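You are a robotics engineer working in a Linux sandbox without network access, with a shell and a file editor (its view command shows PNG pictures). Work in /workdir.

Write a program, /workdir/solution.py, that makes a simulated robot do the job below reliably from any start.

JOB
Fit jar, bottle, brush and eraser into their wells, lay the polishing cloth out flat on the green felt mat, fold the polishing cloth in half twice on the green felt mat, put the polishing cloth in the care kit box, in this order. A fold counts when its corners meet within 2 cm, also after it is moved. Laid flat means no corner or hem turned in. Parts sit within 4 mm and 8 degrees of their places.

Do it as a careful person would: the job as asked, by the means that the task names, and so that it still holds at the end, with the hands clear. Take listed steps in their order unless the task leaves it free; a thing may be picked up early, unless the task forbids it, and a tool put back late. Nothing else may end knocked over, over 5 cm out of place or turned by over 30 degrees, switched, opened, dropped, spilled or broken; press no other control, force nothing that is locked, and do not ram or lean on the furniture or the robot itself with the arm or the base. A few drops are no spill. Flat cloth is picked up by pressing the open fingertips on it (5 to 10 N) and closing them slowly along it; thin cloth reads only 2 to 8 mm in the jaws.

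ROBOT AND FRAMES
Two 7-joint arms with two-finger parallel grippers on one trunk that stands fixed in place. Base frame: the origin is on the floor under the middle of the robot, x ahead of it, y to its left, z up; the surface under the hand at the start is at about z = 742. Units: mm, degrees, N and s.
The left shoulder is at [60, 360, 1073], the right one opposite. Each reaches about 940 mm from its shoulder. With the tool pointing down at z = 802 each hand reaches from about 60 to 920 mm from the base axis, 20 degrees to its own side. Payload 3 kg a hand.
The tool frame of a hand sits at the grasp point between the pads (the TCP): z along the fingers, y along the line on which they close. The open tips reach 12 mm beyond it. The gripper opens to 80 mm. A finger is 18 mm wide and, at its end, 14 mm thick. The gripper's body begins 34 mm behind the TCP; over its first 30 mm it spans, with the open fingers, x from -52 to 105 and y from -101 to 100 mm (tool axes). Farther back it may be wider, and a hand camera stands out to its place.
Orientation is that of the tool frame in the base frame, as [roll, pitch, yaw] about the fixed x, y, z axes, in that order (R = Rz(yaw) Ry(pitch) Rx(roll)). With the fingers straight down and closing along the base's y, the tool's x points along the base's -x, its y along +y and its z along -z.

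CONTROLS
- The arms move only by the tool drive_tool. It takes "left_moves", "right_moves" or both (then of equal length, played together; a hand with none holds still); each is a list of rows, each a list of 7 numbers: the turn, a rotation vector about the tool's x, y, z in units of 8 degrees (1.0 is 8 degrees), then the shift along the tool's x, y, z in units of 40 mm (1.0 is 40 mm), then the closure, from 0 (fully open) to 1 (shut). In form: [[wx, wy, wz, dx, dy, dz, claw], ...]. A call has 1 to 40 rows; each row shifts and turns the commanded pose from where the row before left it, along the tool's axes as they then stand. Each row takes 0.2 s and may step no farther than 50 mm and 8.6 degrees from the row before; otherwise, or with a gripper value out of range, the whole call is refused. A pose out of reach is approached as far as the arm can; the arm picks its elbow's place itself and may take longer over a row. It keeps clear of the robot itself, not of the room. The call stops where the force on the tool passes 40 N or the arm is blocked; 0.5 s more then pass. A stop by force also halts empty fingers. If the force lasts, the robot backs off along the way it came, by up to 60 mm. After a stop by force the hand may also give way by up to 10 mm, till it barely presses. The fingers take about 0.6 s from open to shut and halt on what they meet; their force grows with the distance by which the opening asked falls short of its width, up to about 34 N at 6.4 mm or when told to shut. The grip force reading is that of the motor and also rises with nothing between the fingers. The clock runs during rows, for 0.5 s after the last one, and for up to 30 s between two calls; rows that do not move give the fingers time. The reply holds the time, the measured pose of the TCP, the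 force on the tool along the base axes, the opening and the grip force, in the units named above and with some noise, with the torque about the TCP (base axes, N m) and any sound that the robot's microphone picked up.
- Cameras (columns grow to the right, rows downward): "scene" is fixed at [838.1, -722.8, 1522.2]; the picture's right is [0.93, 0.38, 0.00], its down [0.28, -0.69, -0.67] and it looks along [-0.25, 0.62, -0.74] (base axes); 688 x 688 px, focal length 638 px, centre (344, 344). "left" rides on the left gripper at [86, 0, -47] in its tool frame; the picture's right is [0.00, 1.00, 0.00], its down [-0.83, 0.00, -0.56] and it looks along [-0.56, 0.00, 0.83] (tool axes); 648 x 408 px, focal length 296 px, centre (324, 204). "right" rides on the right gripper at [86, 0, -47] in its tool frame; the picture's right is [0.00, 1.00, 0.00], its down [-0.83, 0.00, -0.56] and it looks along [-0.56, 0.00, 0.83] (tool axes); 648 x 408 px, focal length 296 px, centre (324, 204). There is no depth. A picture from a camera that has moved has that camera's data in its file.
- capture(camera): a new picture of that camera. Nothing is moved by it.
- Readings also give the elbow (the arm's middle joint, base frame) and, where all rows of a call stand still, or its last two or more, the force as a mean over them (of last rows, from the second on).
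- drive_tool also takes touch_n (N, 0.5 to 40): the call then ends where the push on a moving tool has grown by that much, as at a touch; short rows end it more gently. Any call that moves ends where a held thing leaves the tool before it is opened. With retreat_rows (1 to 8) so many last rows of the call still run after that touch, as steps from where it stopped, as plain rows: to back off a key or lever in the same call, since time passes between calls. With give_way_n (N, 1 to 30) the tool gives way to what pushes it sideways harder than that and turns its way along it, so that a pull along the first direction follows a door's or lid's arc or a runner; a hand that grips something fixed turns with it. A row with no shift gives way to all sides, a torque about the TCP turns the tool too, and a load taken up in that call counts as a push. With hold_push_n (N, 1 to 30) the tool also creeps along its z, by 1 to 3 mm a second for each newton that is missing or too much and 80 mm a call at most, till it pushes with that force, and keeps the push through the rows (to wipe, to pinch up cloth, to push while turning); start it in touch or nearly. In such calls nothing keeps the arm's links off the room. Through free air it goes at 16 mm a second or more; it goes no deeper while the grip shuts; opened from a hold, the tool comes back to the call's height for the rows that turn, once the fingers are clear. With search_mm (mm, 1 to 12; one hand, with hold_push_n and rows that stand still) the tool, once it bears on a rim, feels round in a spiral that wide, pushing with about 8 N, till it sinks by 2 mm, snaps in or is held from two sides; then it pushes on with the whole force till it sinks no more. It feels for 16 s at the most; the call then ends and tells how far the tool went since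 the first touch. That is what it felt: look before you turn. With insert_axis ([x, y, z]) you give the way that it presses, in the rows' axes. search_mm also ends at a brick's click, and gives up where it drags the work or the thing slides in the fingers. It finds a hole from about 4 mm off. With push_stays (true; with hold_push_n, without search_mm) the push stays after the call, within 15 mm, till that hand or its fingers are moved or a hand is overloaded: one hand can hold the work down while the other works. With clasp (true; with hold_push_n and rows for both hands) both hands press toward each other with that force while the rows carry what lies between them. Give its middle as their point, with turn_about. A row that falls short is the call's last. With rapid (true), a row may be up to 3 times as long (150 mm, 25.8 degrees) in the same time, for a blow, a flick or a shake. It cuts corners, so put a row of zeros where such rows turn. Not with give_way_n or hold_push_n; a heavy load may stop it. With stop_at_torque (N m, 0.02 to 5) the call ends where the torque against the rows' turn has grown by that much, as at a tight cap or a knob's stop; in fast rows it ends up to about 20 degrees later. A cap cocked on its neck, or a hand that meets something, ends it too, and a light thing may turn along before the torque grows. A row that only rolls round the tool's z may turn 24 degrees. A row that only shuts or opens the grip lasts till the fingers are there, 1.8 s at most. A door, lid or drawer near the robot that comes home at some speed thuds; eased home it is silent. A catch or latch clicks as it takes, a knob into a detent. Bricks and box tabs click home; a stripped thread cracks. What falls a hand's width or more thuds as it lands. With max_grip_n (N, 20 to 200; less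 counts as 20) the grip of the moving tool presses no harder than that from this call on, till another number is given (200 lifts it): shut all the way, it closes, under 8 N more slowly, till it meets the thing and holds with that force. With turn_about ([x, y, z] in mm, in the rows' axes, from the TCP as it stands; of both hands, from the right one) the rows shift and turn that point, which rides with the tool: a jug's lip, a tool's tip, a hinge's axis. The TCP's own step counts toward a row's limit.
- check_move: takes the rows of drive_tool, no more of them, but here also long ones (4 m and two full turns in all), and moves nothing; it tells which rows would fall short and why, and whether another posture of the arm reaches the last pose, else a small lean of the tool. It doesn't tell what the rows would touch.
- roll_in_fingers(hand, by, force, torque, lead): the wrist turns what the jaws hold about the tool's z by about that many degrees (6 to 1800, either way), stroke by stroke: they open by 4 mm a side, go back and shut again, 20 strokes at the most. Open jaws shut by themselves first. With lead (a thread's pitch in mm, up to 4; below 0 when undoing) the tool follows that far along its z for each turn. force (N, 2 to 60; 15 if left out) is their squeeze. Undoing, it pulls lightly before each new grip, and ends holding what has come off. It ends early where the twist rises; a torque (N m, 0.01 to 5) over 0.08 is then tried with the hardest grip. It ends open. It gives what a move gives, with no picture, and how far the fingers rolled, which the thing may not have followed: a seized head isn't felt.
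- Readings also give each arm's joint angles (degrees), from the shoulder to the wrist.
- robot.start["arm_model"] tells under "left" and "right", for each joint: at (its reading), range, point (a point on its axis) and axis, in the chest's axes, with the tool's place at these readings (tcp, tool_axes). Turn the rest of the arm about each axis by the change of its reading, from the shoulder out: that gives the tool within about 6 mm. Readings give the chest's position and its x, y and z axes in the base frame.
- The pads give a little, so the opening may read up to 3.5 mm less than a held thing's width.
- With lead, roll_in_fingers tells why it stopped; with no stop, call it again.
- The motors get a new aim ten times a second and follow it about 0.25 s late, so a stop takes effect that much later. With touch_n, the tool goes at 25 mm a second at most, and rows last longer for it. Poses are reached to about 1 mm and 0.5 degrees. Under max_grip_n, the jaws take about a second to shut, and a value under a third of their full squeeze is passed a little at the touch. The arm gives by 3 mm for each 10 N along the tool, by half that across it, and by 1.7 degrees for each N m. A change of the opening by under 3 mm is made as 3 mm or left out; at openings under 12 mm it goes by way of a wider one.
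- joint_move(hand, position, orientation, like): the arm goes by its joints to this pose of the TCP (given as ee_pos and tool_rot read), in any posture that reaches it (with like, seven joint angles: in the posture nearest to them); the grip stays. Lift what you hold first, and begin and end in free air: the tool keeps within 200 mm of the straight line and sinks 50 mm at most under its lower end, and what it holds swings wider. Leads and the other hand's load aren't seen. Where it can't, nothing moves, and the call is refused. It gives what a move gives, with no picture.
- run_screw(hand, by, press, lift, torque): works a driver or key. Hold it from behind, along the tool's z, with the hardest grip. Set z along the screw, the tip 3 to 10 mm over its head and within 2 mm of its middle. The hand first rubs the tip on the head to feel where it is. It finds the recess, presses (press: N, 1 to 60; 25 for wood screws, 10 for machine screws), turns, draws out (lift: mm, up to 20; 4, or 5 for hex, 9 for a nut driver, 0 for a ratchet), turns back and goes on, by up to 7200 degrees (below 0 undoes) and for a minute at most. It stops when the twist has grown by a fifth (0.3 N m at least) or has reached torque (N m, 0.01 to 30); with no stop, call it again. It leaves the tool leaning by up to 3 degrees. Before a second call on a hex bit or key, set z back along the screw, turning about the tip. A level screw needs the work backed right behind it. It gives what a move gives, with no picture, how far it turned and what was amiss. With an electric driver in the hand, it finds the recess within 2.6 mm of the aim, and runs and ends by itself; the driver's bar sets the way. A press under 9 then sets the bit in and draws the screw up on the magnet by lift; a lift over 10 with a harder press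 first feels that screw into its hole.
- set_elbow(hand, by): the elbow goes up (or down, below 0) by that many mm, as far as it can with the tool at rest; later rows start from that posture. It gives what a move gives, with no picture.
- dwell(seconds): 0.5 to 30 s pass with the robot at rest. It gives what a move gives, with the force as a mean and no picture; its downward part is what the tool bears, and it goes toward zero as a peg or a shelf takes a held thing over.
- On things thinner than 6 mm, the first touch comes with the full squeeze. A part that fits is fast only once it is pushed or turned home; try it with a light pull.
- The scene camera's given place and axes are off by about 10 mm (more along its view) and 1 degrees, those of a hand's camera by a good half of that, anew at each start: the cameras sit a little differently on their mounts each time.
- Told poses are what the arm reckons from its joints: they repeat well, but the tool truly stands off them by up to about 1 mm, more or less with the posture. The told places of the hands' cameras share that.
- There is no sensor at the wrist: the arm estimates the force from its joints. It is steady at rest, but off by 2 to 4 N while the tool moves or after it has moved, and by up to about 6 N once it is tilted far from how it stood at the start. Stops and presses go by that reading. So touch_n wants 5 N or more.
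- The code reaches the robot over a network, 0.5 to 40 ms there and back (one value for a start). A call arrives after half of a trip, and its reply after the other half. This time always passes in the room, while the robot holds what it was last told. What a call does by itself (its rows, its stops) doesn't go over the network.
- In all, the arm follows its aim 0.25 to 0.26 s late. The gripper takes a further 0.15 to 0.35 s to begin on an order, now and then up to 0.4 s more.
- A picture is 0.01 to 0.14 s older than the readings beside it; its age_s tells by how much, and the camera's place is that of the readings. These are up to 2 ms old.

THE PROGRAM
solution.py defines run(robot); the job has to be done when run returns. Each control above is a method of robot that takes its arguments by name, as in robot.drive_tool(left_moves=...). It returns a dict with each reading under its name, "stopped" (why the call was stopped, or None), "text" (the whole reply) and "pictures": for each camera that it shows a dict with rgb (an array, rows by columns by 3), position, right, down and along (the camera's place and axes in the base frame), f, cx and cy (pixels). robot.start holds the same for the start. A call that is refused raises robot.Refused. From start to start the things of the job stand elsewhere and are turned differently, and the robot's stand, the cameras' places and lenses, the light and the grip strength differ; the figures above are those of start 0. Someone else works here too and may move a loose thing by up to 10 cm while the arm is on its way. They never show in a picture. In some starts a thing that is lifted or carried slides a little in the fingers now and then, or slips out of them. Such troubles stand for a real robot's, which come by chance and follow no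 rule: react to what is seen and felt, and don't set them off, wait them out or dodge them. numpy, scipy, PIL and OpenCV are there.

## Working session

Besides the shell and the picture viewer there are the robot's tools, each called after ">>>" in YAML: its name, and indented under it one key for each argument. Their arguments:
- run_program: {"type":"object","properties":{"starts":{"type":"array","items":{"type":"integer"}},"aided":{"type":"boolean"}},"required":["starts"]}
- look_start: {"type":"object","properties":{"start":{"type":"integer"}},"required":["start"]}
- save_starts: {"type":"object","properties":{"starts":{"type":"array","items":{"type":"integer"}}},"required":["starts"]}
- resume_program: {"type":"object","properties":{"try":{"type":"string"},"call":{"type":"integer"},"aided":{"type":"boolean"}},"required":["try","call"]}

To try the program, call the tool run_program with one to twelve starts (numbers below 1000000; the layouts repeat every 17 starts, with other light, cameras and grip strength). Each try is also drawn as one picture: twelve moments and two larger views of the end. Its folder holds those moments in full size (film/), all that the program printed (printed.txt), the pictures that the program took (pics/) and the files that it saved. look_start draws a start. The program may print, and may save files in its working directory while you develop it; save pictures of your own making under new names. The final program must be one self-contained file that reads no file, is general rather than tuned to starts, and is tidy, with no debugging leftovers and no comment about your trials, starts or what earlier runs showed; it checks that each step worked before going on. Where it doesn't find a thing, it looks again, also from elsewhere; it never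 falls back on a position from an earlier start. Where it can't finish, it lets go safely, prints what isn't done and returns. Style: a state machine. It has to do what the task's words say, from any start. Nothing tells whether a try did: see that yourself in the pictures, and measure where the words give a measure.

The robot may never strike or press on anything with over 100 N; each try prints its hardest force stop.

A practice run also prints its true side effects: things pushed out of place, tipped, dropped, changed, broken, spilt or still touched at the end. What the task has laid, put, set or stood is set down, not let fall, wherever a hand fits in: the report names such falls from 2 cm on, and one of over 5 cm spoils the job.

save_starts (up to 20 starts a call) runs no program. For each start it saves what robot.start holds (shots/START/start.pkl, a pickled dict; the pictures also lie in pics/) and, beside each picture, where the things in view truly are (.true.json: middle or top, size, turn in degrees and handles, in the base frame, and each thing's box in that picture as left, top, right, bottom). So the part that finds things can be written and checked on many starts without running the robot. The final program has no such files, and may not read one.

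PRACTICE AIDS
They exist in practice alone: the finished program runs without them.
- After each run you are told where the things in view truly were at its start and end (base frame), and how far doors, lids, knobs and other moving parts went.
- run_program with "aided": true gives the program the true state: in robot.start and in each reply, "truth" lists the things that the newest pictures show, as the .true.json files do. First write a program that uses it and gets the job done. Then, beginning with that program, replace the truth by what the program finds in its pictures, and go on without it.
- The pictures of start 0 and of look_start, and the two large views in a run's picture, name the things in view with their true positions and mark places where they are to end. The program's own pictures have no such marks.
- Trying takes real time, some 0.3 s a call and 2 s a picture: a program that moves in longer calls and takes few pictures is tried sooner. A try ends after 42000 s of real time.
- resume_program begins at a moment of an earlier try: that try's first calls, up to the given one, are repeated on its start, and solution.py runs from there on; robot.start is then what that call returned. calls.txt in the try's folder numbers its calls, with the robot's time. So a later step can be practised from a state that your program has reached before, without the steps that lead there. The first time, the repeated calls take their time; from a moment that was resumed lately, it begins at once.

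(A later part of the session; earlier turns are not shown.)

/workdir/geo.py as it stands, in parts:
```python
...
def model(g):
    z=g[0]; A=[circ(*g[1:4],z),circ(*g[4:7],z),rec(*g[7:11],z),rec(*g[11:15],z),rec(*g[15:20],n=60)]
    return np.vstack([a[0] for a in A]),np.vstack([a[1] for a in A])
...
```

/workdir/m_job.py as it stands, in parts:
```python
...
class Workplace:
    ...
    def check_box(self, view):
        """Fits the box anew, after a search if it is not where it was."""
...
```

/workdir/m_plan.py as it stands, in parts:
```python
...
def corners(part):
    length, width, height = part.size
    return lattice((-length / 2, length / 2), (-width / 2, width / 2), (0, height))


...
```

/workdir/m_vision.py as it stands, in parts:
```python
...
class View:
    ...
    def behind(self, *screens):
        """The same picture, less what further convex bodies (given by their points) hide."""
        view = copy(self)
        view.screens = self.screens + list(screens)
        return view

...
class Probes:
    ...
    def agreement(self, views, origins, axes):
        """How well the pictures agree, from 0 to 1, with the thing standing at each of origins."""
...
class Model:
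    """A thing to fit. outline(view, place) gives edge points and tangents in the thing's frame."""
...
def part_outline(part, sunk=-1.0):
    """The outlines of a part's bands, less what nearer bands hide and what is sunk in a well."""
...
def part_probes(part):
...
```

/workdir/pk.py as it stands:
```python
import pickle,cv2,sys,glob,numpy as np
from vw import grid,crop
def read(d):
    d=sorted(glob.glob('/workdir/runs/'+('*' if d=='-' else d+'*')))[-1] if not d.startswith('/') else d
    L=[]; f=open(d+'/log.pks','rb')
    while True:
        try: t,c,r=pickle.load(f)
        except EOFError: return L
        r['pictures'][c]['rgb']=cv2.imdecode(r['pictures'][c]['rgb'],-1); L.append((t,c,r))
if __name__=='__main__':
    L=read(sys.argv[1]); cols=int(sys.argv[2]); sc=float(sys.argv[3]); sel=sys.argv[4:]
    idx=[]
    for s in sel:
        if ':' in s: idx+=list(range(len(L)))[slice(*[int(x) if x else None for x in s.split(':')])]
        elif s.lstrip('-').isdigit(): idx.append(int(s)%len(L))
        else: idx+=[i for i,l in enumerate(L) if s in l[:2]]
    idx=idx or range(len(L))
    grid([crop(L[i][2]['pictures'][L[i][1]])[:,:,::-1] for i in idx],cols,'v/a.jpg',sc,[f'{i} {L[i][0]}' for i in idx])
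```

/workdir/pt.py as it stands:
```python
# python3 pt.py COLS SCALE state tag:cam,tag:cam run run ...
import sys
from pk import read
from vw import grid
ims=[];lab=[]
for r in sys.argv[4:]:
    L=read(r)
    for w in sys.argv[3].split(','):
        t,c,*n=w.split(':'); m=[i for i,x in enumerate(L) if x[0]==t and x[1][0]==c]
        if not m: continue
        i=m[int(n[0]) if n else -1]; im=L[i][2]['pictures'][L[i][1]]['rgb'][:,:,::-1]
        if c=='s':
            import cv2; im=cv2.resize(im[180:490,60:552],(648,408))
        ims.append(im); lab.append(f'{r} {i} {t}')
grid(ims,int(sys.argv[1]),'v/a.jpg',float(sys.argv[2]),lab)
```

View /workdir/v/a.jpg

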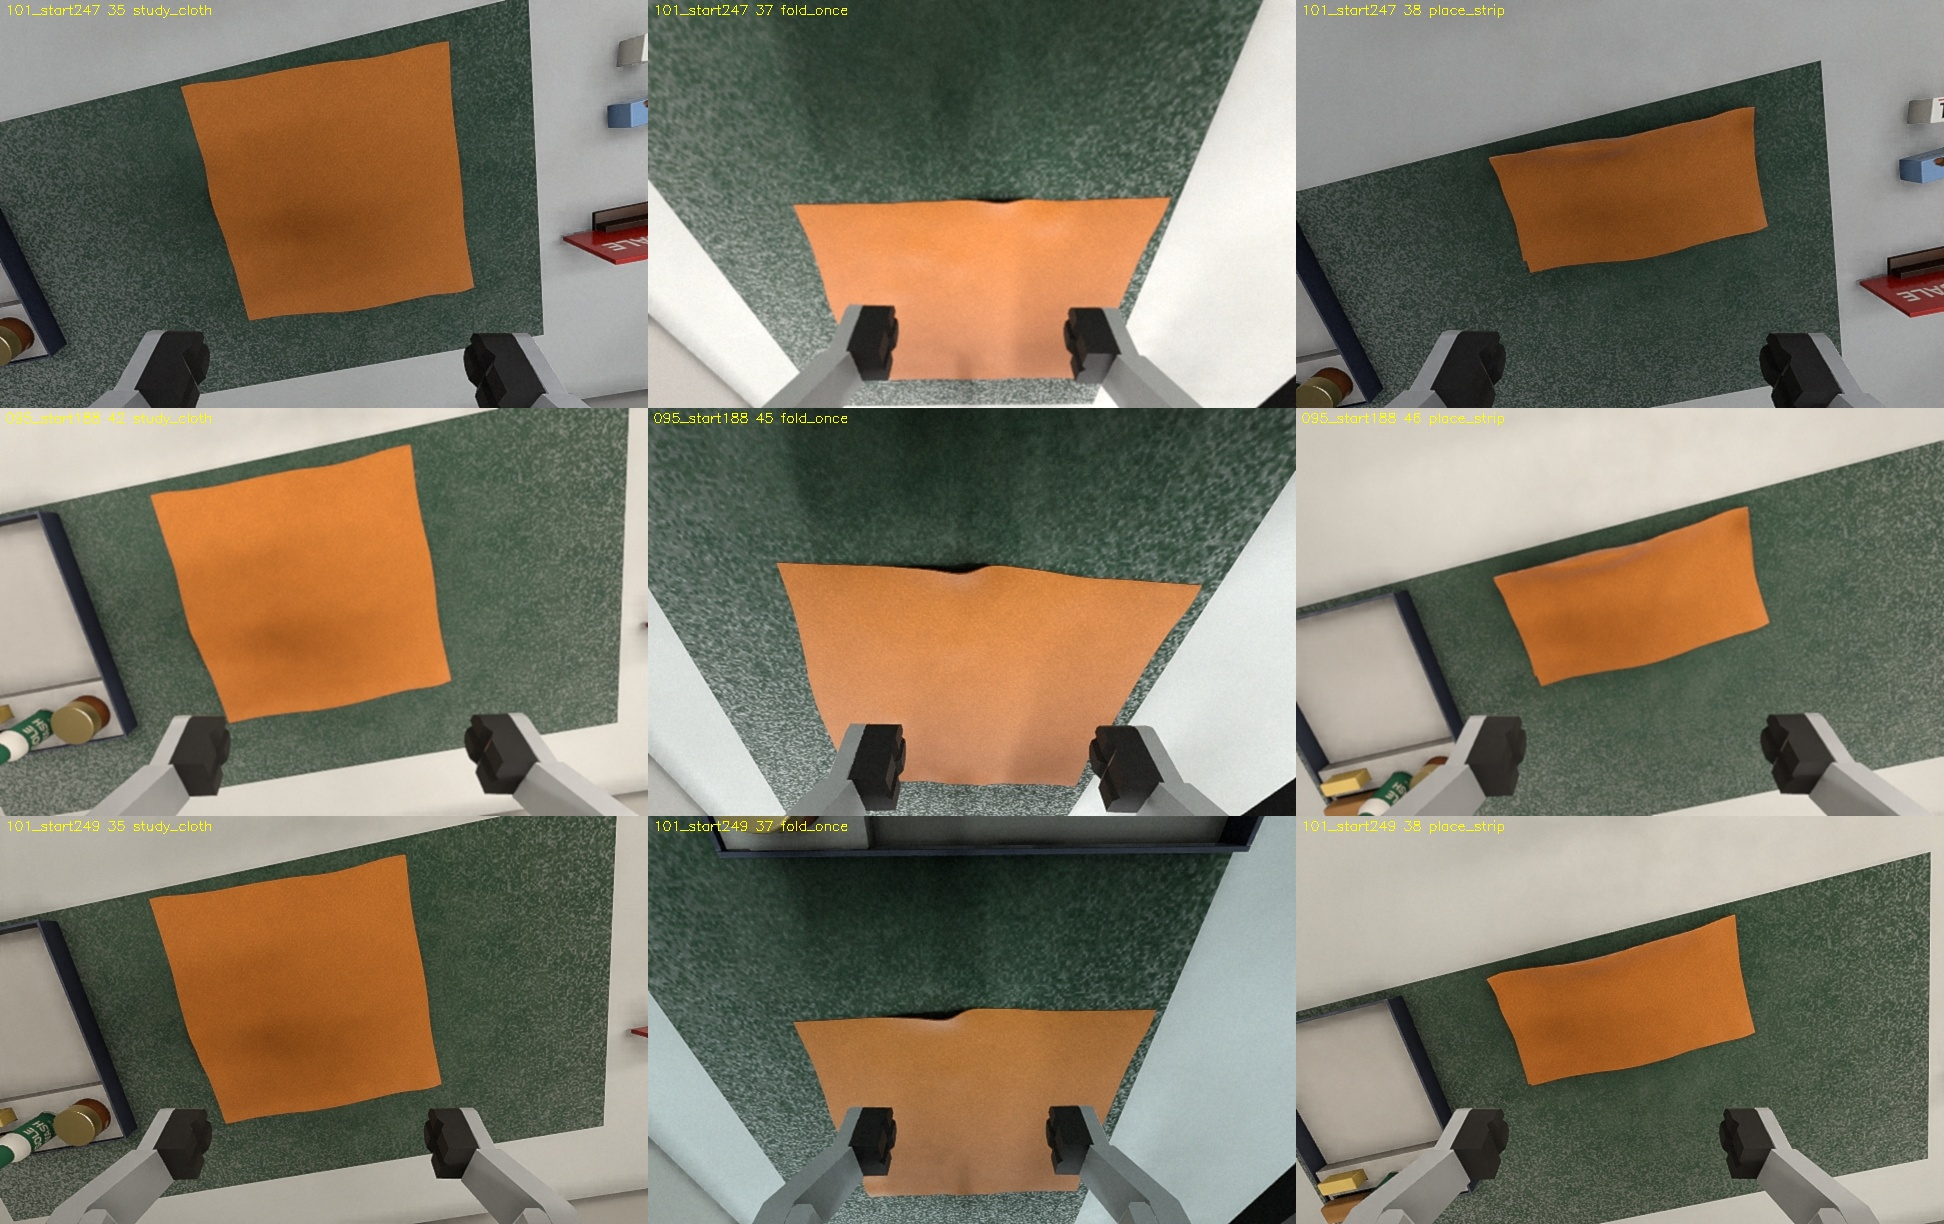

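```bash
cd /workdir && cat m_vision.py
```

```text
# ---------------------------------------------------------------------------
# Pictures
# ---------------------------------------------------------------------------

ORANGE, YELLOW, GREEN, PALE, DARK, FELT, GLARE = (1 << bit for bit in range(7))


class Camera:
    """What has been learnt about a hand camera: its white, and how it sits on its mount."""

    def __init__(self):
        self.white = None
        self.mount = Frame.upright(0, 0, 0, 0)

    def balance(self, views):
        """Takes the pale table for white; its tint comes from what is not overexposed."""
        pixels = np.vstack([view.rgb[::3, ::3].reshape(-1, 3) for view in views]).astype(float)
        rough = np.median(pixels[pixels.min(axis=1) >= np.percentile(pixels.min(axis=1), 80)], axis=0)
        pale = pixels[(pixels / rough).min(axis=1) > 0.75 * (pixels / rough).max(axis=1)]
        level = np.percentile(pale.mean(axis=1), 85)
        pale = pale[pale.max(axis=1) < 250]
        tint = np.median(pale[pale.sum(axis=1) >= np.percentile(pale.sum(axis=1), 90)], axis=0)
        self.white = tint / tint.mean() * (level if level < 250 else 290)


class View:
    """One picture of a hand camera, with the tool's frame and opening at that moment."""

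    def __init__(self, camera, picture, tool, opening):
        self.camera, self.tool = camera, tool
        self.screens = list(tool(finger_points(opening)).reshape(2, -1, 3))
        self.rgb = picture["rgb"]
        self.told = Frame(picture["position"], np.array([picture[k] for k in ("right", "down", "along")]).T)
        self.focal, self.centre = picture["f"], vec(picture["cx"] - 0.5, picture["cy"] - 0.5)

    @property
    def frame(self):
        return self.told @ self.camera.mount

    def project(self, points, frame=None):
        local = (frame or self.frame).inverse()(points)
        return local[..., :2] / np.maximum(local[..., 2:], 1.0) * self.focal + self.centre

    def ground(self, pixels, z):
        """Where the rays through pixels meet the level z."""
        rays = np.insert((pixels - self.centre) / self.focal, 2, 1.0, axis=-1) @ self.frame.axes.T
        return self.frame.origin + rays * (z - self.frame.origin[2]) / np.minimum(rays[..., 2:], -0.05)

    @cached_property
    def colours(self):
        return cv2.GaussianBlur((self.rgb / self.camera.white).astype(np.float32), (0, 0), 0.7)

    @cached_property
    def classes(self):
        hue, saturation, value = cv2.split(cv2.cvtColor(cv2.GaussianBlur(self.colours, (0, 0), 1.0), cv2.COLOR_RGB2HSV))
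        strong = (saturation > 0.27) & (value > 0.1)
        return (ORANGE * (strong & (hue < 36)) + YELLOW * (strong & (hue > 35) & (hue < 75))
                + GREEN * (strong & (hue > 146) & (hue < 175)) + PALE * ((saturation < 0.15) & (value > 0.5))
                + GLARE * ((value > 1.2) | (self.rgb.max(axis=2) > 250)) + DARK * (value < 0.3)
                + FELT * ((hue > 75) & (hue < 175) & (value < 0.72) & (saturation > 0.03)))

    def behind(self, *screens):
        """The same picture, less what further convex bodies (given by their points) hide."""
        view = copy(self)
        view.screens = self.screens + list(screens)
        return view

    @property
    def clear(self):
        """The part of the picture that the fingers and other screens leave free."""
        mask = np.ones(self.rgb.shape[:2], np.uint8)
        for screen in self.screens:
            if self.frame.inverse()(screen)[:, 2].min() > 5:
                cv2.fillConvexPoly(mask, cv2.convexHull(self.project(screen).astype(np.int32)), 0)
        return cv2.erode(mask, np.ones((9, 9)), borderValue=0) > 0

    def lookup(self, image, pixels):
        column = np.clip(pixels[..., 0] + 0.5, 0, image.shape[1] - 1).astype(int)
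        row = np.clip(pixels[..., 1] + 0.5, 0, image.shape[0] - 1).astype(int)
        return image[row, column]


# ---------------------------------------------------------------------------
# Finding things by their colours
# ---------------------------------------------------------------------------


@dataclass
class Probes:
    """Points in a thing's frame that should (or, around it, should not) show some colour classes."""
    points: np.ndarray
    classes: np.ndarray
    inside: np.ndarray
    normals: np.ndarray = None

    @staticmethod
    def flat(*groups):
        return Probes(np.vstack([points for points, _, _ in groups]),
                      np.concatenate([[classes] * len(points) for points, classes, _ in groups]),
                      np.concatenate([[inside] * len(points) for points, _, inside in groups]))

    def agreement(self, views, origins, axes):
        """How well the pictures agree, from 0 to 1, with the thing standing at each of origins."""
        hits, seen, facing = np.zeros((3, 2, len(origins)))
        points = origins[:, None] + self.points @ axes.T
        for view in views:
            weights = np.ones(points.shape[:2])
            if self.normals is not None:
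                frontal = np.sum(unit(view.frame.origin - points) * (self.normals @ axes.T), axis=-1)
                weights = np.where(self.inside, np.maximum(frontal - 0.15, 0), np.abs(frontal) < 0.3)
            pixels = view.project(points)
            shown = weights * view.lookup(view.clear, pixels)
            right = shown * ((view.lookup(view.classes, pixels) & self.classes > 0) == self.inside)
            for k, group in enumerate((self.inside, ~self.inside)):
                hits[k] += right[:, group].sum(axis=1)
                seen[k] += shown[:, group].sum(axis=1)
                facing[k] += weights[:, group].sum(axis=1) / len(views)
        return np.prod(hits / (np.maximum(seen, 0.6 * facing) + 1e-9), axis=0)

    def search(self, views, spots, attitudes, pivot=(0, 0, 0)):
        """The best agreement and its frame among attitudes, with the thing's point pivot on one of spots."""
        best = (0.0, None)
        for axes, first in product(attitudes, range(0, len(spots), 2000)):
            origins = spots[first:first + 2000] - axes @ pivot
            scores = self.agreement(views, origins, axes)
            if scores.max() > best[0]:
                best = (scores.max(), Frame(origins[scores.argmax()], axes))
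        return best


def around(centre, reach, step):
    steps = np.arange(-reach, reach + 1e-6, step)
    return lattice(centre[0] + steps, centre[1] + steps, (centre[2],))


def rectangle(centre, size, z, spacing, margin=0.0):
    """Points along a rectangle's sides, counter-clockwise, and their tangents."""
    corners = np.array([(1, -1), (1, 1), (-1, 1), (-1, -1), (1, -1)]) * np.array(size) / 2 + centre
    points, tangents = [], []
    for start, end in zip(corners, corners[1:]):
        length = np.linalg.norm(end - start)
        for along in np.linspace(margin + spacing / 4, length - margin - spacing / 4, max(2, round(length / spacing))):
            points.append((*(start + unit(end - start) * along), z))
            tangents.append((*unit(end - start), 0))
    return np.array(points), np.array(tangents)


def circle(centre, radius, z, count):
    angles = np.arange(count) * 2 * np.pi / count
    spokes = np.c_[np.cos(angles), np.sin(angles), 0 * angles]
    return vec(*centre, z) + radius * spokes, np.cross(UP, spokes)


def find_mat(views):
    probes = Probes.flat((rectangle((0, 0), np.subtract(MAT_SIZE, 30), 0, 40)[0], FELT, True),
                         (rectangle((0, 0), np.add(MAT_SIZE, 30), 0, 40)[0], FELT, False))
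    return probes.search(views, around((720, 0, MAT_Z), 300, 10), [turned(yaw) for yaw in (0, -4, 4, -8, 8)])


def find_box(views, mat):
    floor = lattice(np.linspace(-125, 50, 6), np.linspace(-85, 85, 6), (TRAY_FLOOR - MAT_Z,))
    insert = rectangle((101, 0), (66, 190), INSERT_TOP - MAT_Z, 25)[0]
    walls = rectangle((0, 0), np.add(BOX_SIZE, 2), BOX_TOP - MAT_Z - 4, 12)[0]
    probes = Probes.flat((np.vstack([floor, insert]), PALE, True), (walls, PALE, False))
    score, box = probes.search(views, mat(around((0, -280, 0), 200, 8)), [turned(yaw) for yaw in range(-30, 31, 6)])
    if box is None:
        return score, box
    return probes.search(views, around(box.origin, 9, 1.5), [turned(box.yaw + yaw) for yaw in range(-4, 5)])


# ---------------------------------------------------------------------------
# Measuring things by their edges
# ---------------------------------------------------------------------------


@dataclass
class Model:
    """A thing to fit. outline(view, place) gives edge points and tangents in the thing's frame."""
    place: Frame
    outline: object
    freedom: tuple
    darker_inside: bool = False
    support: float = 0.0


def mat_outline(view, place):
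    return rectangle((0, 0), MAT_SIZE, 0, 14, margin=6)


def box_outline(seated):
    """The rims of the empty wells, and the lines where the dark walls meet the tray's pale floor."""
    level = INSERT_TOP - MAT_Z
    rims = [circle(part.well, (part.size[0] + WELL_PLAY) / 2, level, 36) if part.round else
            rectangle(part.well, np.add(part.size[1::-1], WELL_PLAY), level, 4, margin=2)
            for part in PARTS if part not in seated]
    walls, tangents = rectangle((0, 0), BOX_INSIDE, 0, 14, margin=20)
    walls, tangents = walls[walls[:, 0] < 35], tangents[walls[:, 0] < 35]

    def outline(view, place):
        from_inside = np.sum((place.inverse()(view.frame.origin) - walls) * np.cross(UP, tangents), axis=1) > 0
        lines = walls + np.where(from_inside, TRAY_FLOOR - MAT_Z, BOX_TOP - MAT_Z)[:, None] * UP, -tangents
        return tuple(np.vstack(column) for column in zip(lines, *rims))
    return outline


def find_edges(view, model, reach):
    """Searches across a model's outline. Returns the model's points, the pixels found and their normals."""
    points, tangents = model.outline(view, model.place)
    pixels = view.project(model.place(points))
    forward = view.project(model.place(points + tangents)) - pixels
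    shown = view.lookup(view.clear, pixels)
    points, pixels, forward = points[shown], pixels[shown], forward[shown]
    if not len(points):
        return points, pixels, pixels, 0
    scale = view.focal / np.linalg.norm(model.place(points) - view.frame.origin, axis=1)
    forward = unit(forward)
    outward = forward[:, ::-1] * (-1, 1)
    widest = max(3.0, reach * scale.max())
    offsets = np.arange(-widest - 2, widest + 2.01, 0.25)
    across = (pixels[:, None] + offsets[:, None] * outward[:, None]).astype(np.float32)
    profile = sum(cv2.remap(view.colours, across + (shift * forward[:, None]).astype(np.float32), None,
                            cv2.INTER_LINEAR, borderMode=cv2.BORDER_REPLICATE) for shift in (-2, -1, 0, 1, 2)) / 5
    slope = 4 * ndimage.gaussian_filter1d(profile, 2.5, axis=1, order=1)
    grey = slope.mean(axis=2)
    tint = np.linalg.norm(slope - grey[..., None], axis=2)
    strength = grey if model.darker_inside else np.hypot(grey, 3 * tint)
    limit = np.maximum(3.0, reach * scale)[:, None]
    peaks = (strength >= ndimage.maximum_filter1d(strength, 3, axis=1)) & (np.abs(offsets) < limit)
    best = np.argmax(strength * peaks * (1 - 0.6 * (offsets / limit) ** 2), axis=1)
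    good = (strength * peaks)[np.arange(len(best)), best] > 0.015
    found = pixels + offsets[best][:, None] * outward
    return points[good], found[good], outward[good], len(points)


def fit(models, views, reaches, cameras=()):
    """Moves models, and the mounts of cameras, till their outlines lie on the edges in views."""
    anchors = [model.place for model in models] + [Frame.upright(0, 0, 0, 0)] * len(cameras)
    freedom = np.array([model.freedom for model in models] + [(6, 6, 6, 0.7, 0.7, 0.7)] * len(cameras), float)
    free = freedom > 0

    def apply(values):
        changes = np.zeros(freedom.shape)
        changes[free] = values * freedom[free]
        frames = [anchor.nudged(change) for anchor, change in zip(anchors, changes)]
        for model, frame in zip(models, frames):
            model.place = frame
        for camera, frame in zip(cameras, frames[len(models):]):
            camera.mount = frame

    def misses(model, view, points, pixels, normals, count):
        return np.sum((view.project(model.place(points)) - pixels) * normals, axis=1)

    def residuals(values):
        apply(values)
        return np.concatenate([misses(*sighting) for sighting in sightings] + [0.3 * values])

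    values = np.zeros(free.sum())
    for reach in reaches:
        sightings = [(model, view, *find_edges(view, model, reach)) for model in models for view in views]
        values = least_squares(residuals, values, loss="cauchy", f_scale=max(0.5, reach / 3), max_nfev=15).x
        apply(values)
    for model in models:
        own = [sighting for sighting in sightings if sighting[0] is model]
        model.support = sum(np.sum(np.abs(misses(*s)) < 1.2) for s in own) / max(20, sum(s[-1] for s in own))


# ---------------------------------------------------------------------------
# The looks of the parts
# ---------------------------------------------------------------------------


@dataclass(frozen=True)
class Band:
    """A slice of a part in one colour: a prism with rounded corners and rounded lower and upper edges."""
    low: float
    high: float
    length: float
    width: float
    corner: float
    roundings: tuple
    colour: int

    def ring(self, z, inset=0.0, count=48):
        angles = (np.arange(count) + 0.5) * 2 * np.pi / count
        spokes = np.c_[np.cos(angles), np.sin(angles), 0 * angles]
        core = vec(self.length / 2 - self.corner, self.width / 2 - self.corner, 0)
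        return np.sign(spokes) * core + spokes * (self.corner - inset) + z * UP

    @cached_property
    def vertices(self):
        under, over = self.roundings
        arc = [(1 - math.sin(angle), 1 - math.cos(angle)) for angle in np.radians((0, 30, 60, 90))]
        return np.vstack([self.ring(self.low + under * rise, under * inset) for rise, inset in arc]
                         + [self.ring(self.high - over * rise, over * inset) for rise, inset in arc])

    def side(self, z, inset=0.0):
        """Evenly spread points round the side, and their normals."""
        points, tangents = resample(self.ring(z, inset), 8.0)
        return points, np.cross(tangents, UP)


LOOKS = {
    JAR: (Band(0, 29.6, 50.4, 50.4, 25.2, (2.2, 0), ORANGE), Band(29.6, 43, 50, 50, 25, (0, 1.4), YELLOW)),
    BOTTLE: (Band(0, 17.2, 34, 34, 17, (3.2, 0), PALE), Band(17.2, 60.3, 34.4, 34.4, 17.2, (0, 0), GREEN),
             Band(60.3, 74.4, 34.2, 34.2, 17.1, (0, 9), PALE), Band(74.4, 92, 24.4, 24.4, 12.2, (0, 1.1), GREEN)),
    BRUSH: (Band(0, 20.5, 68, 24, 2, (0, 0), DARK), Band(20.5, 36, 72.2, 28, 4.6, (0.8, 4), ORANGE)),
    ERASER: (Band(0, 32, 50.3, 18.5, 2.3, (2.3, 2.3), YELLOW),),
}


def resample(loop, spacing):
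    """Evenly spaced points and tangents along a closed polygon."""
    loop = np.vstack([loop, loop[:1]])
    legs = np.diff(loop, axis=0)
    run = np.concatenate([[0], np.cumsum(np.linalg.norm(legs, axis=1))])
    stations = np.arange(spacing / 2, run[-1], spacing)
    leg = np.searchsorted(run, stations) - 1
    return loop[leg] + unit(legs[leg]) * (stations - run[leg])[:, None], unit(legs[leg])


def part_outline(part, sunk=-1.0):
    """The outlines of a part's bands, less what nearer bands hide and what is sunk in a well."""
    def outline(view, place):
        bands, hulls, edges = LOOKS[part], [], []
        eye = place.inverse()(view.frame.origin)[2]
        for band in bands:
            pixels = view.project(place(band.vertices)).astype(np.float32)
            order = cv2.convexHull(pixels, returnPoints=False)[:, 0]
            hulls.append(pixels[order])
            edges.append(resample(band.vertices[order], 2.0))
        for k, (points, tangents) in enumerate(edges):
            nearer = hulls[k + 1:] * bool(eye > bands[k].high) + hulls[:k] * bool(eye < bands[k].low)
            bare = [all(cv2.pointPolygonTest(hull, pixel.tolist(), True) < -1 for hull in nearer)
                    for pixel in view.project(place(points))]
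            bare &= points[:, 2] > sunk
            edges[k] = points[bare], tangents[bare]
        return tuple(np.vstack(column) for column in zip(*edges))
    return outline


@cache
def part_probes(part):
    bands, groups = LOOKS[part], []
    top = bands[-1]
    for band in bands:
        for z in np.linspace(band.low, band.high, 2 + math.ceil((band.high - band.low) / 12))[1:-1]:
            groups.append((*band.side(z), band.colour, True))
            groups.append((*band.side(z, -5), top.colour, False))
    for inset in (3, top.width / 3):
        face = top.side(top.high, inset)[0]
        groups.append((face, np.tile(UP, (len(face), 1)), top.colour | GLARE * (part is JAR), True))
        face = bands[0].side(0, inset)[0]
        groups.append((face, np.tile(-UP, (len(face), 1)), bands[0].colour, True))
    for z, rise, band in ((top.high + 3.5, 1, top), (-3.5, -1, bands[0])):
        rim, normals = band.side(z, -3.5)
        groups += [(rim, unit(normals + slope * rise * UP), top.colour, False) for slope in (0.4, 1, 2.5)]
    probes = Probes.flat(*[(points, colour, inside) for points, _, colour, inside in groups])
    probes.normals = np.vstack([normals for _, normals, _, _ in groups])
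    return probes


def find_part(part, views, spots):
    """Looks for a part standing on one of spots. Returns how well the pictures agree, and its place."""
    colour = LOOKS[part][-1].colour
    tops = [view.project(spots + (part.size[2] - 2) * UP) for view in views]
    likely = np.any([view.lookup(view.clear & (view.classes & colour > 0), top) for view, top in zip(views, tops)], axis=0)
    yaws = (0,) if part.round else range(0, 180, 15)
    score, place = part_probes(part).search(views, spots[likely], [turned(yaw) for yaw in yaws])
    if place is None:
        return score, place
    yaws = (0,) if part.round else (-8, -4, 0, 4, 8)
    return part_probes(part).search(views, around(place.origin, 4, 1), [turned(place.yaw + yaw) for yaw in yaws])


def fit_part(part, views, place, shift, turn):
    """Fits a part by its edges; shift and turn give its freedom along and about its own axes."""
    model = Model(place, part_outline(part), (*shift, *(turn * vec(1, 1, not part.round))))
    fit([model], views, (5, 3, 1.5))
    return model


def find_any_way(part, views, spots):
    """Looks for a part standing, lying or leaning over one of spots. Returns its merit and its place."""
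    probes = part_probes(part)
    colours = sum({band.colour for band in LOOKS[part]} - {PALE, DARK})
    votes = sum(view.lookup(view.classes & colours > 0, view.project(spots + 22 * UP)).astype(int) for view in views)
    spots = spots[votes >= min(2, len(views))]
    best = (0.0, None)
    for pitch, roll in [(pitch, 0) for pitch in (0, 30, 60, 90, 120, 180)] + [(0, 30), (0, 60), (0, 90)] * (not part.round):
        leaning = (pitch + roll) % 90 > 0
        height = np.abs(turned(0, pitch, roll)[2]) @ part.size / 2
        attitudes = [turned(yaw, pitch, roll) for yaw in range(0, 360, 24)]
        score, place = probes.search(views, spots + height * UP, attitudes, part.middle)
        if score < 0.15:
            continue
        for step in (4, 4, 2, 2, 1):
            nudges = np.vstack([np.zeros(3), UP, -UP] + [np.eye(3)[:2], -np.eye(3)[:2]] * leaning) * 2 * step
            steps = (0, -step, step)
            score, place = probes.search(views, place(part.middle) + lattice(steps, steps, steps if leaning else (0,)),
                                         Rotation.from_rotvec(nudges, degrees=True).as_matrix() @ place.axes, part.middle)
        plumb = np.abs(place.axes[2]).round()
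        model = fit_part(part, views, place, *((vec(5, 5, 5), 8) if leaning else (5 * (1 - plumb), 8 * plumb)))
        merit = 0.7 * model.support + 0.3 * score - 0.08 * leaning - 0.03 * bool(pitch + roll)
        if merit > best[0]:
            best = merit, plainest(part, model.place)
    return best


def plainest(part, place):
    """Of the frames that give a part the same look, the one that is nearest to upright and has a level y."""
    if part is ERASER and place.tilt > 90:
        place = place @ Frame((0, 0, part.size[2]), turned(0, 0, 180))
    if place.tilt < UPRIGHT:
        return Frame.upright(*place.origin, place.yaw)
    return place @ Frame.upright(0, 0, 0, bearing(place.axes[2]) * part.round)
```

```bash
cd /workdir && python3 pt.py 4 0.75 check_parts:r:0,check_parts:r:1,check_parts:r:2,check_parts:r:3 101_start252 101_start256
```

```text
(no output)
```

View /workdir/v/a.jpg

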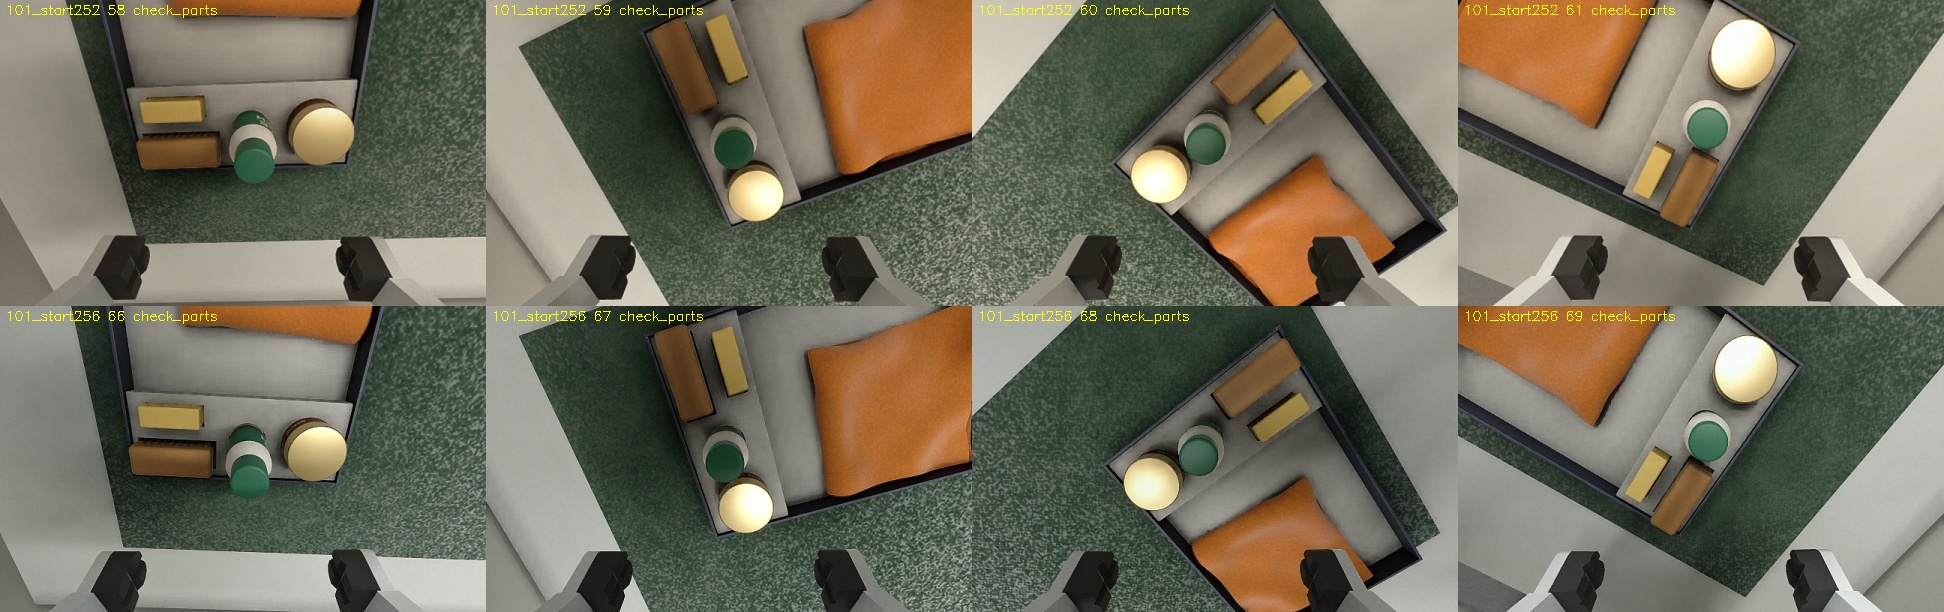

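```bash
cd /workdir && cat > off.py <<'E'
"""helpers: load solution + snapshots + pictures offline"""
import sys,glob,os,types,numpy as np
from pk import read
def load(src='/workdir/solution.py'):
    os.makedirs('/tmp/dry_start9',exist_ok=True); cwd=os.getcwd(); os.chdir('/tmp/dry_start9')
    m=types.ModuleType('solution'); sys.modules['solution']=m; G=m.__dict__
    exec(compile(open(src).read(),'solution.py','exec'),G); os.chdir(cwd)
    G['SPY']=types.SimpleNamespace(tag='',say=lambda *a:None,known={})
    return G
def snap(G,run,name,k=-1):
    f=sorted(glob.glob('/workdir/runs/%s*/snap_*_%s.pkl'%(run,name)),key=lambda f:float(f.split('snap_')[1].split('_')[0]))[k]
    d=G['unpick'](open(f,'rb'),None)[1]; job=G['Job'].__new__(G['Job']); job.__dict__.update(d); return job
def view(job,entry):
    t,c,r=entry; job.arms.reading=r; return job.view(c,r['pictures'][c])
E
cat > cp1.py <<'E'
from off import *
G=load(); globals().update({k:v for k,v in G.items() if k[:2]!='__' and k not in('view','snap','read')})
for d in sorted(glob.glob('runs/101*')):
    run=d[5:]; L=read(run); job=snap(G,run,'jog_packet'); b0=job.box
    tb=[t for e in L for t in e[2].get('truth',[]) if t['name']=='care kit box' and 'centre' in t]
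    T=np.array(tb[-1]['centre'][:2]) if tb else 0
    print(run,'box before',(b0.origin[:2]-T).round(1),round(b0.yaw,2))
    for e in L:
        if e[0] in('jog_packet','check_packet','check_parts'):
            v=view(job,e); job.check_box(v); out='   %s box %s %.2f'%(e[0],(job.box.origin[:2]-T).round(1),job.box.yaw)
            if e[0]=='check_parts':
              for part in PARTS:
                seat=part.seat(job.box); model=Model(seat,part_outline(part,INSERT_TOP-WELL_FLOOR),(1,1,6,0,0,0))
                vs=[v.behind(*[pl(corners(o)) for o,pl in job.places.items() if o!=part])]
                fit([model],vs,(5,2,1)); col=part_probes(part).agreement(vs,seat.origin[None],seat.axes)[0]
                out+=' | %s c%.2f s%.2f %s'%(part.name[:3],col,model.support,(model.place.origin-seat.origin).round(1))
            print(out)
E
python3 cp1.py
```

```text
VARIANT 9 jog 72 square 1
101_start245 box before [-2.  -0.6] -0.02
   jog_packet box [ 0.7 -0.9] -0.09
   check_packet box [ 0.7 -0.9] -0.09
   check_parts box [ 0.7 -0.9] -0.09 | jar c0.96 s0.92 [-2.5  0.3  0.8] | bot c0.77 s0.89 [-1.3  0.3  0. ] | bru c0.96 s0.98 [-0.5 -2.4 -2.4] | era c0.91 s1.00 [-1.5 -0.2 -2.8]
101_start246 box before [ 1.2 -0.2] 0.21
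   jog_packet box [1.9 0.5] 0.13
   check_packet box [2. 0.] 0.01
   check_parts box [2. 0.] 0.01 | jar c0.91 s0.94 [-2.1 -0.2  1. ] | bot c0.21 s0.93 [-0.7 -0.3  0.4] | bru c0.98 s0.94 [-0.7  0.6 -0.1] | era c0.95 s1.00 [-0.7 -0.2 -1.2]
101_start247 box before [ 0.  -0.5] 0.03
   jog_packet box [0.7 0. ] 0.08
   check_packet box [0.7 0. ] 0.08
   check_parts box [0.7 0. ] 0.08 | jar c0.95 s0.90 [-1.9 -1.6  1.9] | bot c0.84 s0.89 [-0.4  0.4  0.1] | bru c1.00 s0.88 [-1.1 -0.1  0.5] | era c0.88 s1.00 [-0.3 -1.  -1.3]
101_start248 box before [-2.2  0.6] -0.38
   jog_packet box [0.2 1.2] 0.06
   check_packet box [0.3 1. ] -0.13
   check_parts box [0.3 1. ] -0.13 | jar c0.96 s0.85 [-1.8 -0.9 -0.5] | bot c0.59 s0.94 [-2.3 -0.5 -0.8] | bru c0.84 s0.98 [-1.5 -1.  -1.9] | era c0.97 s1.00 [-1.4 -1.7 -4. ]
   check_parts box [0.3 1. ] -0.13 | jar c0.88 s0.86 [-1.1  4.3 -6.1] | bot c0.00 s0.93 [-1.7  0.7 -0.2] | bru c0.89 s1.00 [-1.5 -0.  -1.6] | era c0.92 s1.00 [-2.1 -0.1 -2.5]
101_start249 box before [-0.6  0.2] -0.14
   jog_packet box [0.7 0.3] 0.04
   check_packet box [0.4 0.1] -0.10
   check_parts box [0.4 0.1] -0.10 | jar c0.96 s0.95 [-1.5  0.1  1.4] | bot c0.80 s0.93 [-0.4  0.2  0.3] | bru c1.00 s1.00 [-0.4  0.1  0.7] | era c0.91 s1.00 [-0.9 -0.7 -1.8]
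101_start250 box before [-0.3 -0.5] 0.02
   jog_packet box [ 1.  -0.4] 0.02
   check_packet box [ 0.7 -0.3] 0.01
   check_parts box [ 0.7 -0.3] 0.01 | jar c0.97 s0.91 [-1.7 -0.7  1.1] | bot c0.82 s0.95 [-2.3  0.3 -0. ] | bru c1.00 s0.97 [-0.8 -1.2  0.5] | era c0.89 s1.00 [-0.7 -1.  -1.7]
101_start251 box before [ 0.2 -0.9] 0.12
   jog_packet box [ 0.2 -0.9] 0.12
   check_packet box [ 0.2 -0.9] 0.12
   check_parts box [ 0.2 -0.9] 0.12 | jar c0.88 s0.93 [ 0.3 -0.1  1.1] | bot c0.87 s0.94 [ 0.4  0.  -0. ] | bru c0.98 s0.96 [ 0.2 -0.4  0.4] | era c0.94 s1.00 [ 1.1 -1.1 -1.3]
101_start252 box before [ 0.6 -0.7] -0.04
   jog_packet box [ 1.4 -0.3] -0.03
   check_packet box [1.8 0.5] -0.22
   check_parts box [1.8 0.5] -0.22 | jar c0.87 s0.59 [  6.1   5.7 -15.3] | bot c0.76 s0.93 [-2.7 -1.1 -0.2] | bru c0.93 s0.91 [-1.8 -0.1 -0.9] | era c0.91 s1.00 [-0.9 -2.1 -2.7]
   check_parts box [1.8 0.5] -0.22 | jar c0.90 s0.93 [-0.1  2.6 -5.7] | bot c0.60 s0.89 [-1.7 -0.6 -0.1] | bru c0.79 s1.00 [-1.5  0.3 -0.3] | era c0.94 s1.00 [-1.  -1.3 -1.9]
   check_parts box [1.8 0.5] -0.22 | jar c0.97 s0.89 [-1.3  2.1 -5.9] | bot c0.49 s0.88 [-1.5 -0.5  0.2] | bru c0.84 s1.00 [-1.7  0.3 -0.6] | era c0.89 s0.94 [-1.2 -1.3 -1.8]
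   check_parts box [1.8 0.5] -0.22 | jar c0.95 s0.81 [-0.1  0.7 -5.8] | bot c0.90 s0.93 [-1.7 -0.4 -0.3] | bru c0.85 s1.00 [-0.7 -1.7 -3.8] | era c0.99 s0.96 [-1.  -3.9 -6. ]
101_start253 box before [ 0.4 -0.3] -0.09
   jog_packet box [1.4 0. ] -0.01
   check_packet box [ 1.1 -0.2] 0.00
   check_parts box [ 1.1 -0.2] 0.00 | jar c0.96 s0.94 [-1.7 -0.7  1.1] | bot c0.80 s0.90 [-0.3  0.   0.2] | bru c0.99 s0.97 [ 0.1 -0.6  0.4] | era c0.88 s1.00 [-0.1 -0.4 -2.1]
101_start254 box before [0.3 0.8] -0.24
   jog_packet box [0.8 1. ] -0.07
   check_packet box [1.  0.3] -0.16
   check_parts box [1.  0.3] -0.16 | jar c0.95 s0.86 [-2.  -0.5  0.1] | bot c0.84 s0.93 [-1.7  0.7 -0.3] | bru c0.89 s0.96 [-1.2  0.2 -0.9] | era c1.00 s1.00 [-1.8 -0.9 -3.8]
   check_parts box [1.  0.3] -0.16 | jar c0.87 s0.81 [-1.   3.8 -4.9] | bot c0.91 s0.92 [-0.5  1.2 -0. ] | bru c0.84 s1.00 [-0.8  0.4  0.2] | era c0.85 s1.00 [-2.3 -0.2 -2.1]
101_start255 box before [0.2 0.2] -0.05
   jog_packet box [0.7 0.2] 0.05
   check_packet box [0.6 0.6] -0.05
   check_parts box [0.6 0.6] -0.05 | jar c0.96 s0.90 [-1.4 -0.6  1.1] | bot c0.86 s0.89 [-0.5  0.1  0.8] | bru c0.98 s0.94 [-0.3  0.1 -0.3] | era c0.92 s1.00 [-0.5 -1.  -1.3]
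101_start256 box before [-1.4 -0.3] -0.1
   jog_packet box [ 0.8 -0.4] 0.06
   check_packet box [ 0.6 -0. ] -0.07
   check_parts box [ 0.6 -0. ] -0.07 | jar c0.96 s0.55 [  6.9   7.2 -15.7] | bot c0.80 s0.90 [-0.1 -0.9 -0.1] | bru c1.00 s0.84 [-2.3  0.8  4.5] | era c0.91 s1.00 [-0.6 -2.2 -2.3]
   check_parts box [ 0.6 -0. ] -0.07 | jar c0.93 s0.91 [-0.8  3.3 -6.3] | bot c0.57 s0.86 [ 0.4 -0.6 -0.2] | bru c0.81 s1.00 [ 0.1 -1.7 -0.4] | era c0.95 s1.00 [-1.1 -1.5 -1.8]
   check_parts box [ 0.6 -0. ] -0.07 | jar c0.95 s0.86 [-2.8  3.3 -6.8] | bot c0.66 s0.82 [ 0.1 -0.   0.3] | bru c0.88 s1.00 [-0.6 -1.3 -0.6] | era c0.81 s1.00 [-2.4 -1.5 -2.9]
   check_parts box [ 0.6 -0. ] -0.07 | jar c0.97 s0.86 [-0.9  1.1 -6.1] | bot c0.87 s0.89 [ 0.  -0.1  0.3] | bru c0.82 s1.00 [ 0.3 -3.1 -2.7] | era c1.00 s1.00 [-1.7 -4.7 -6.9]
```

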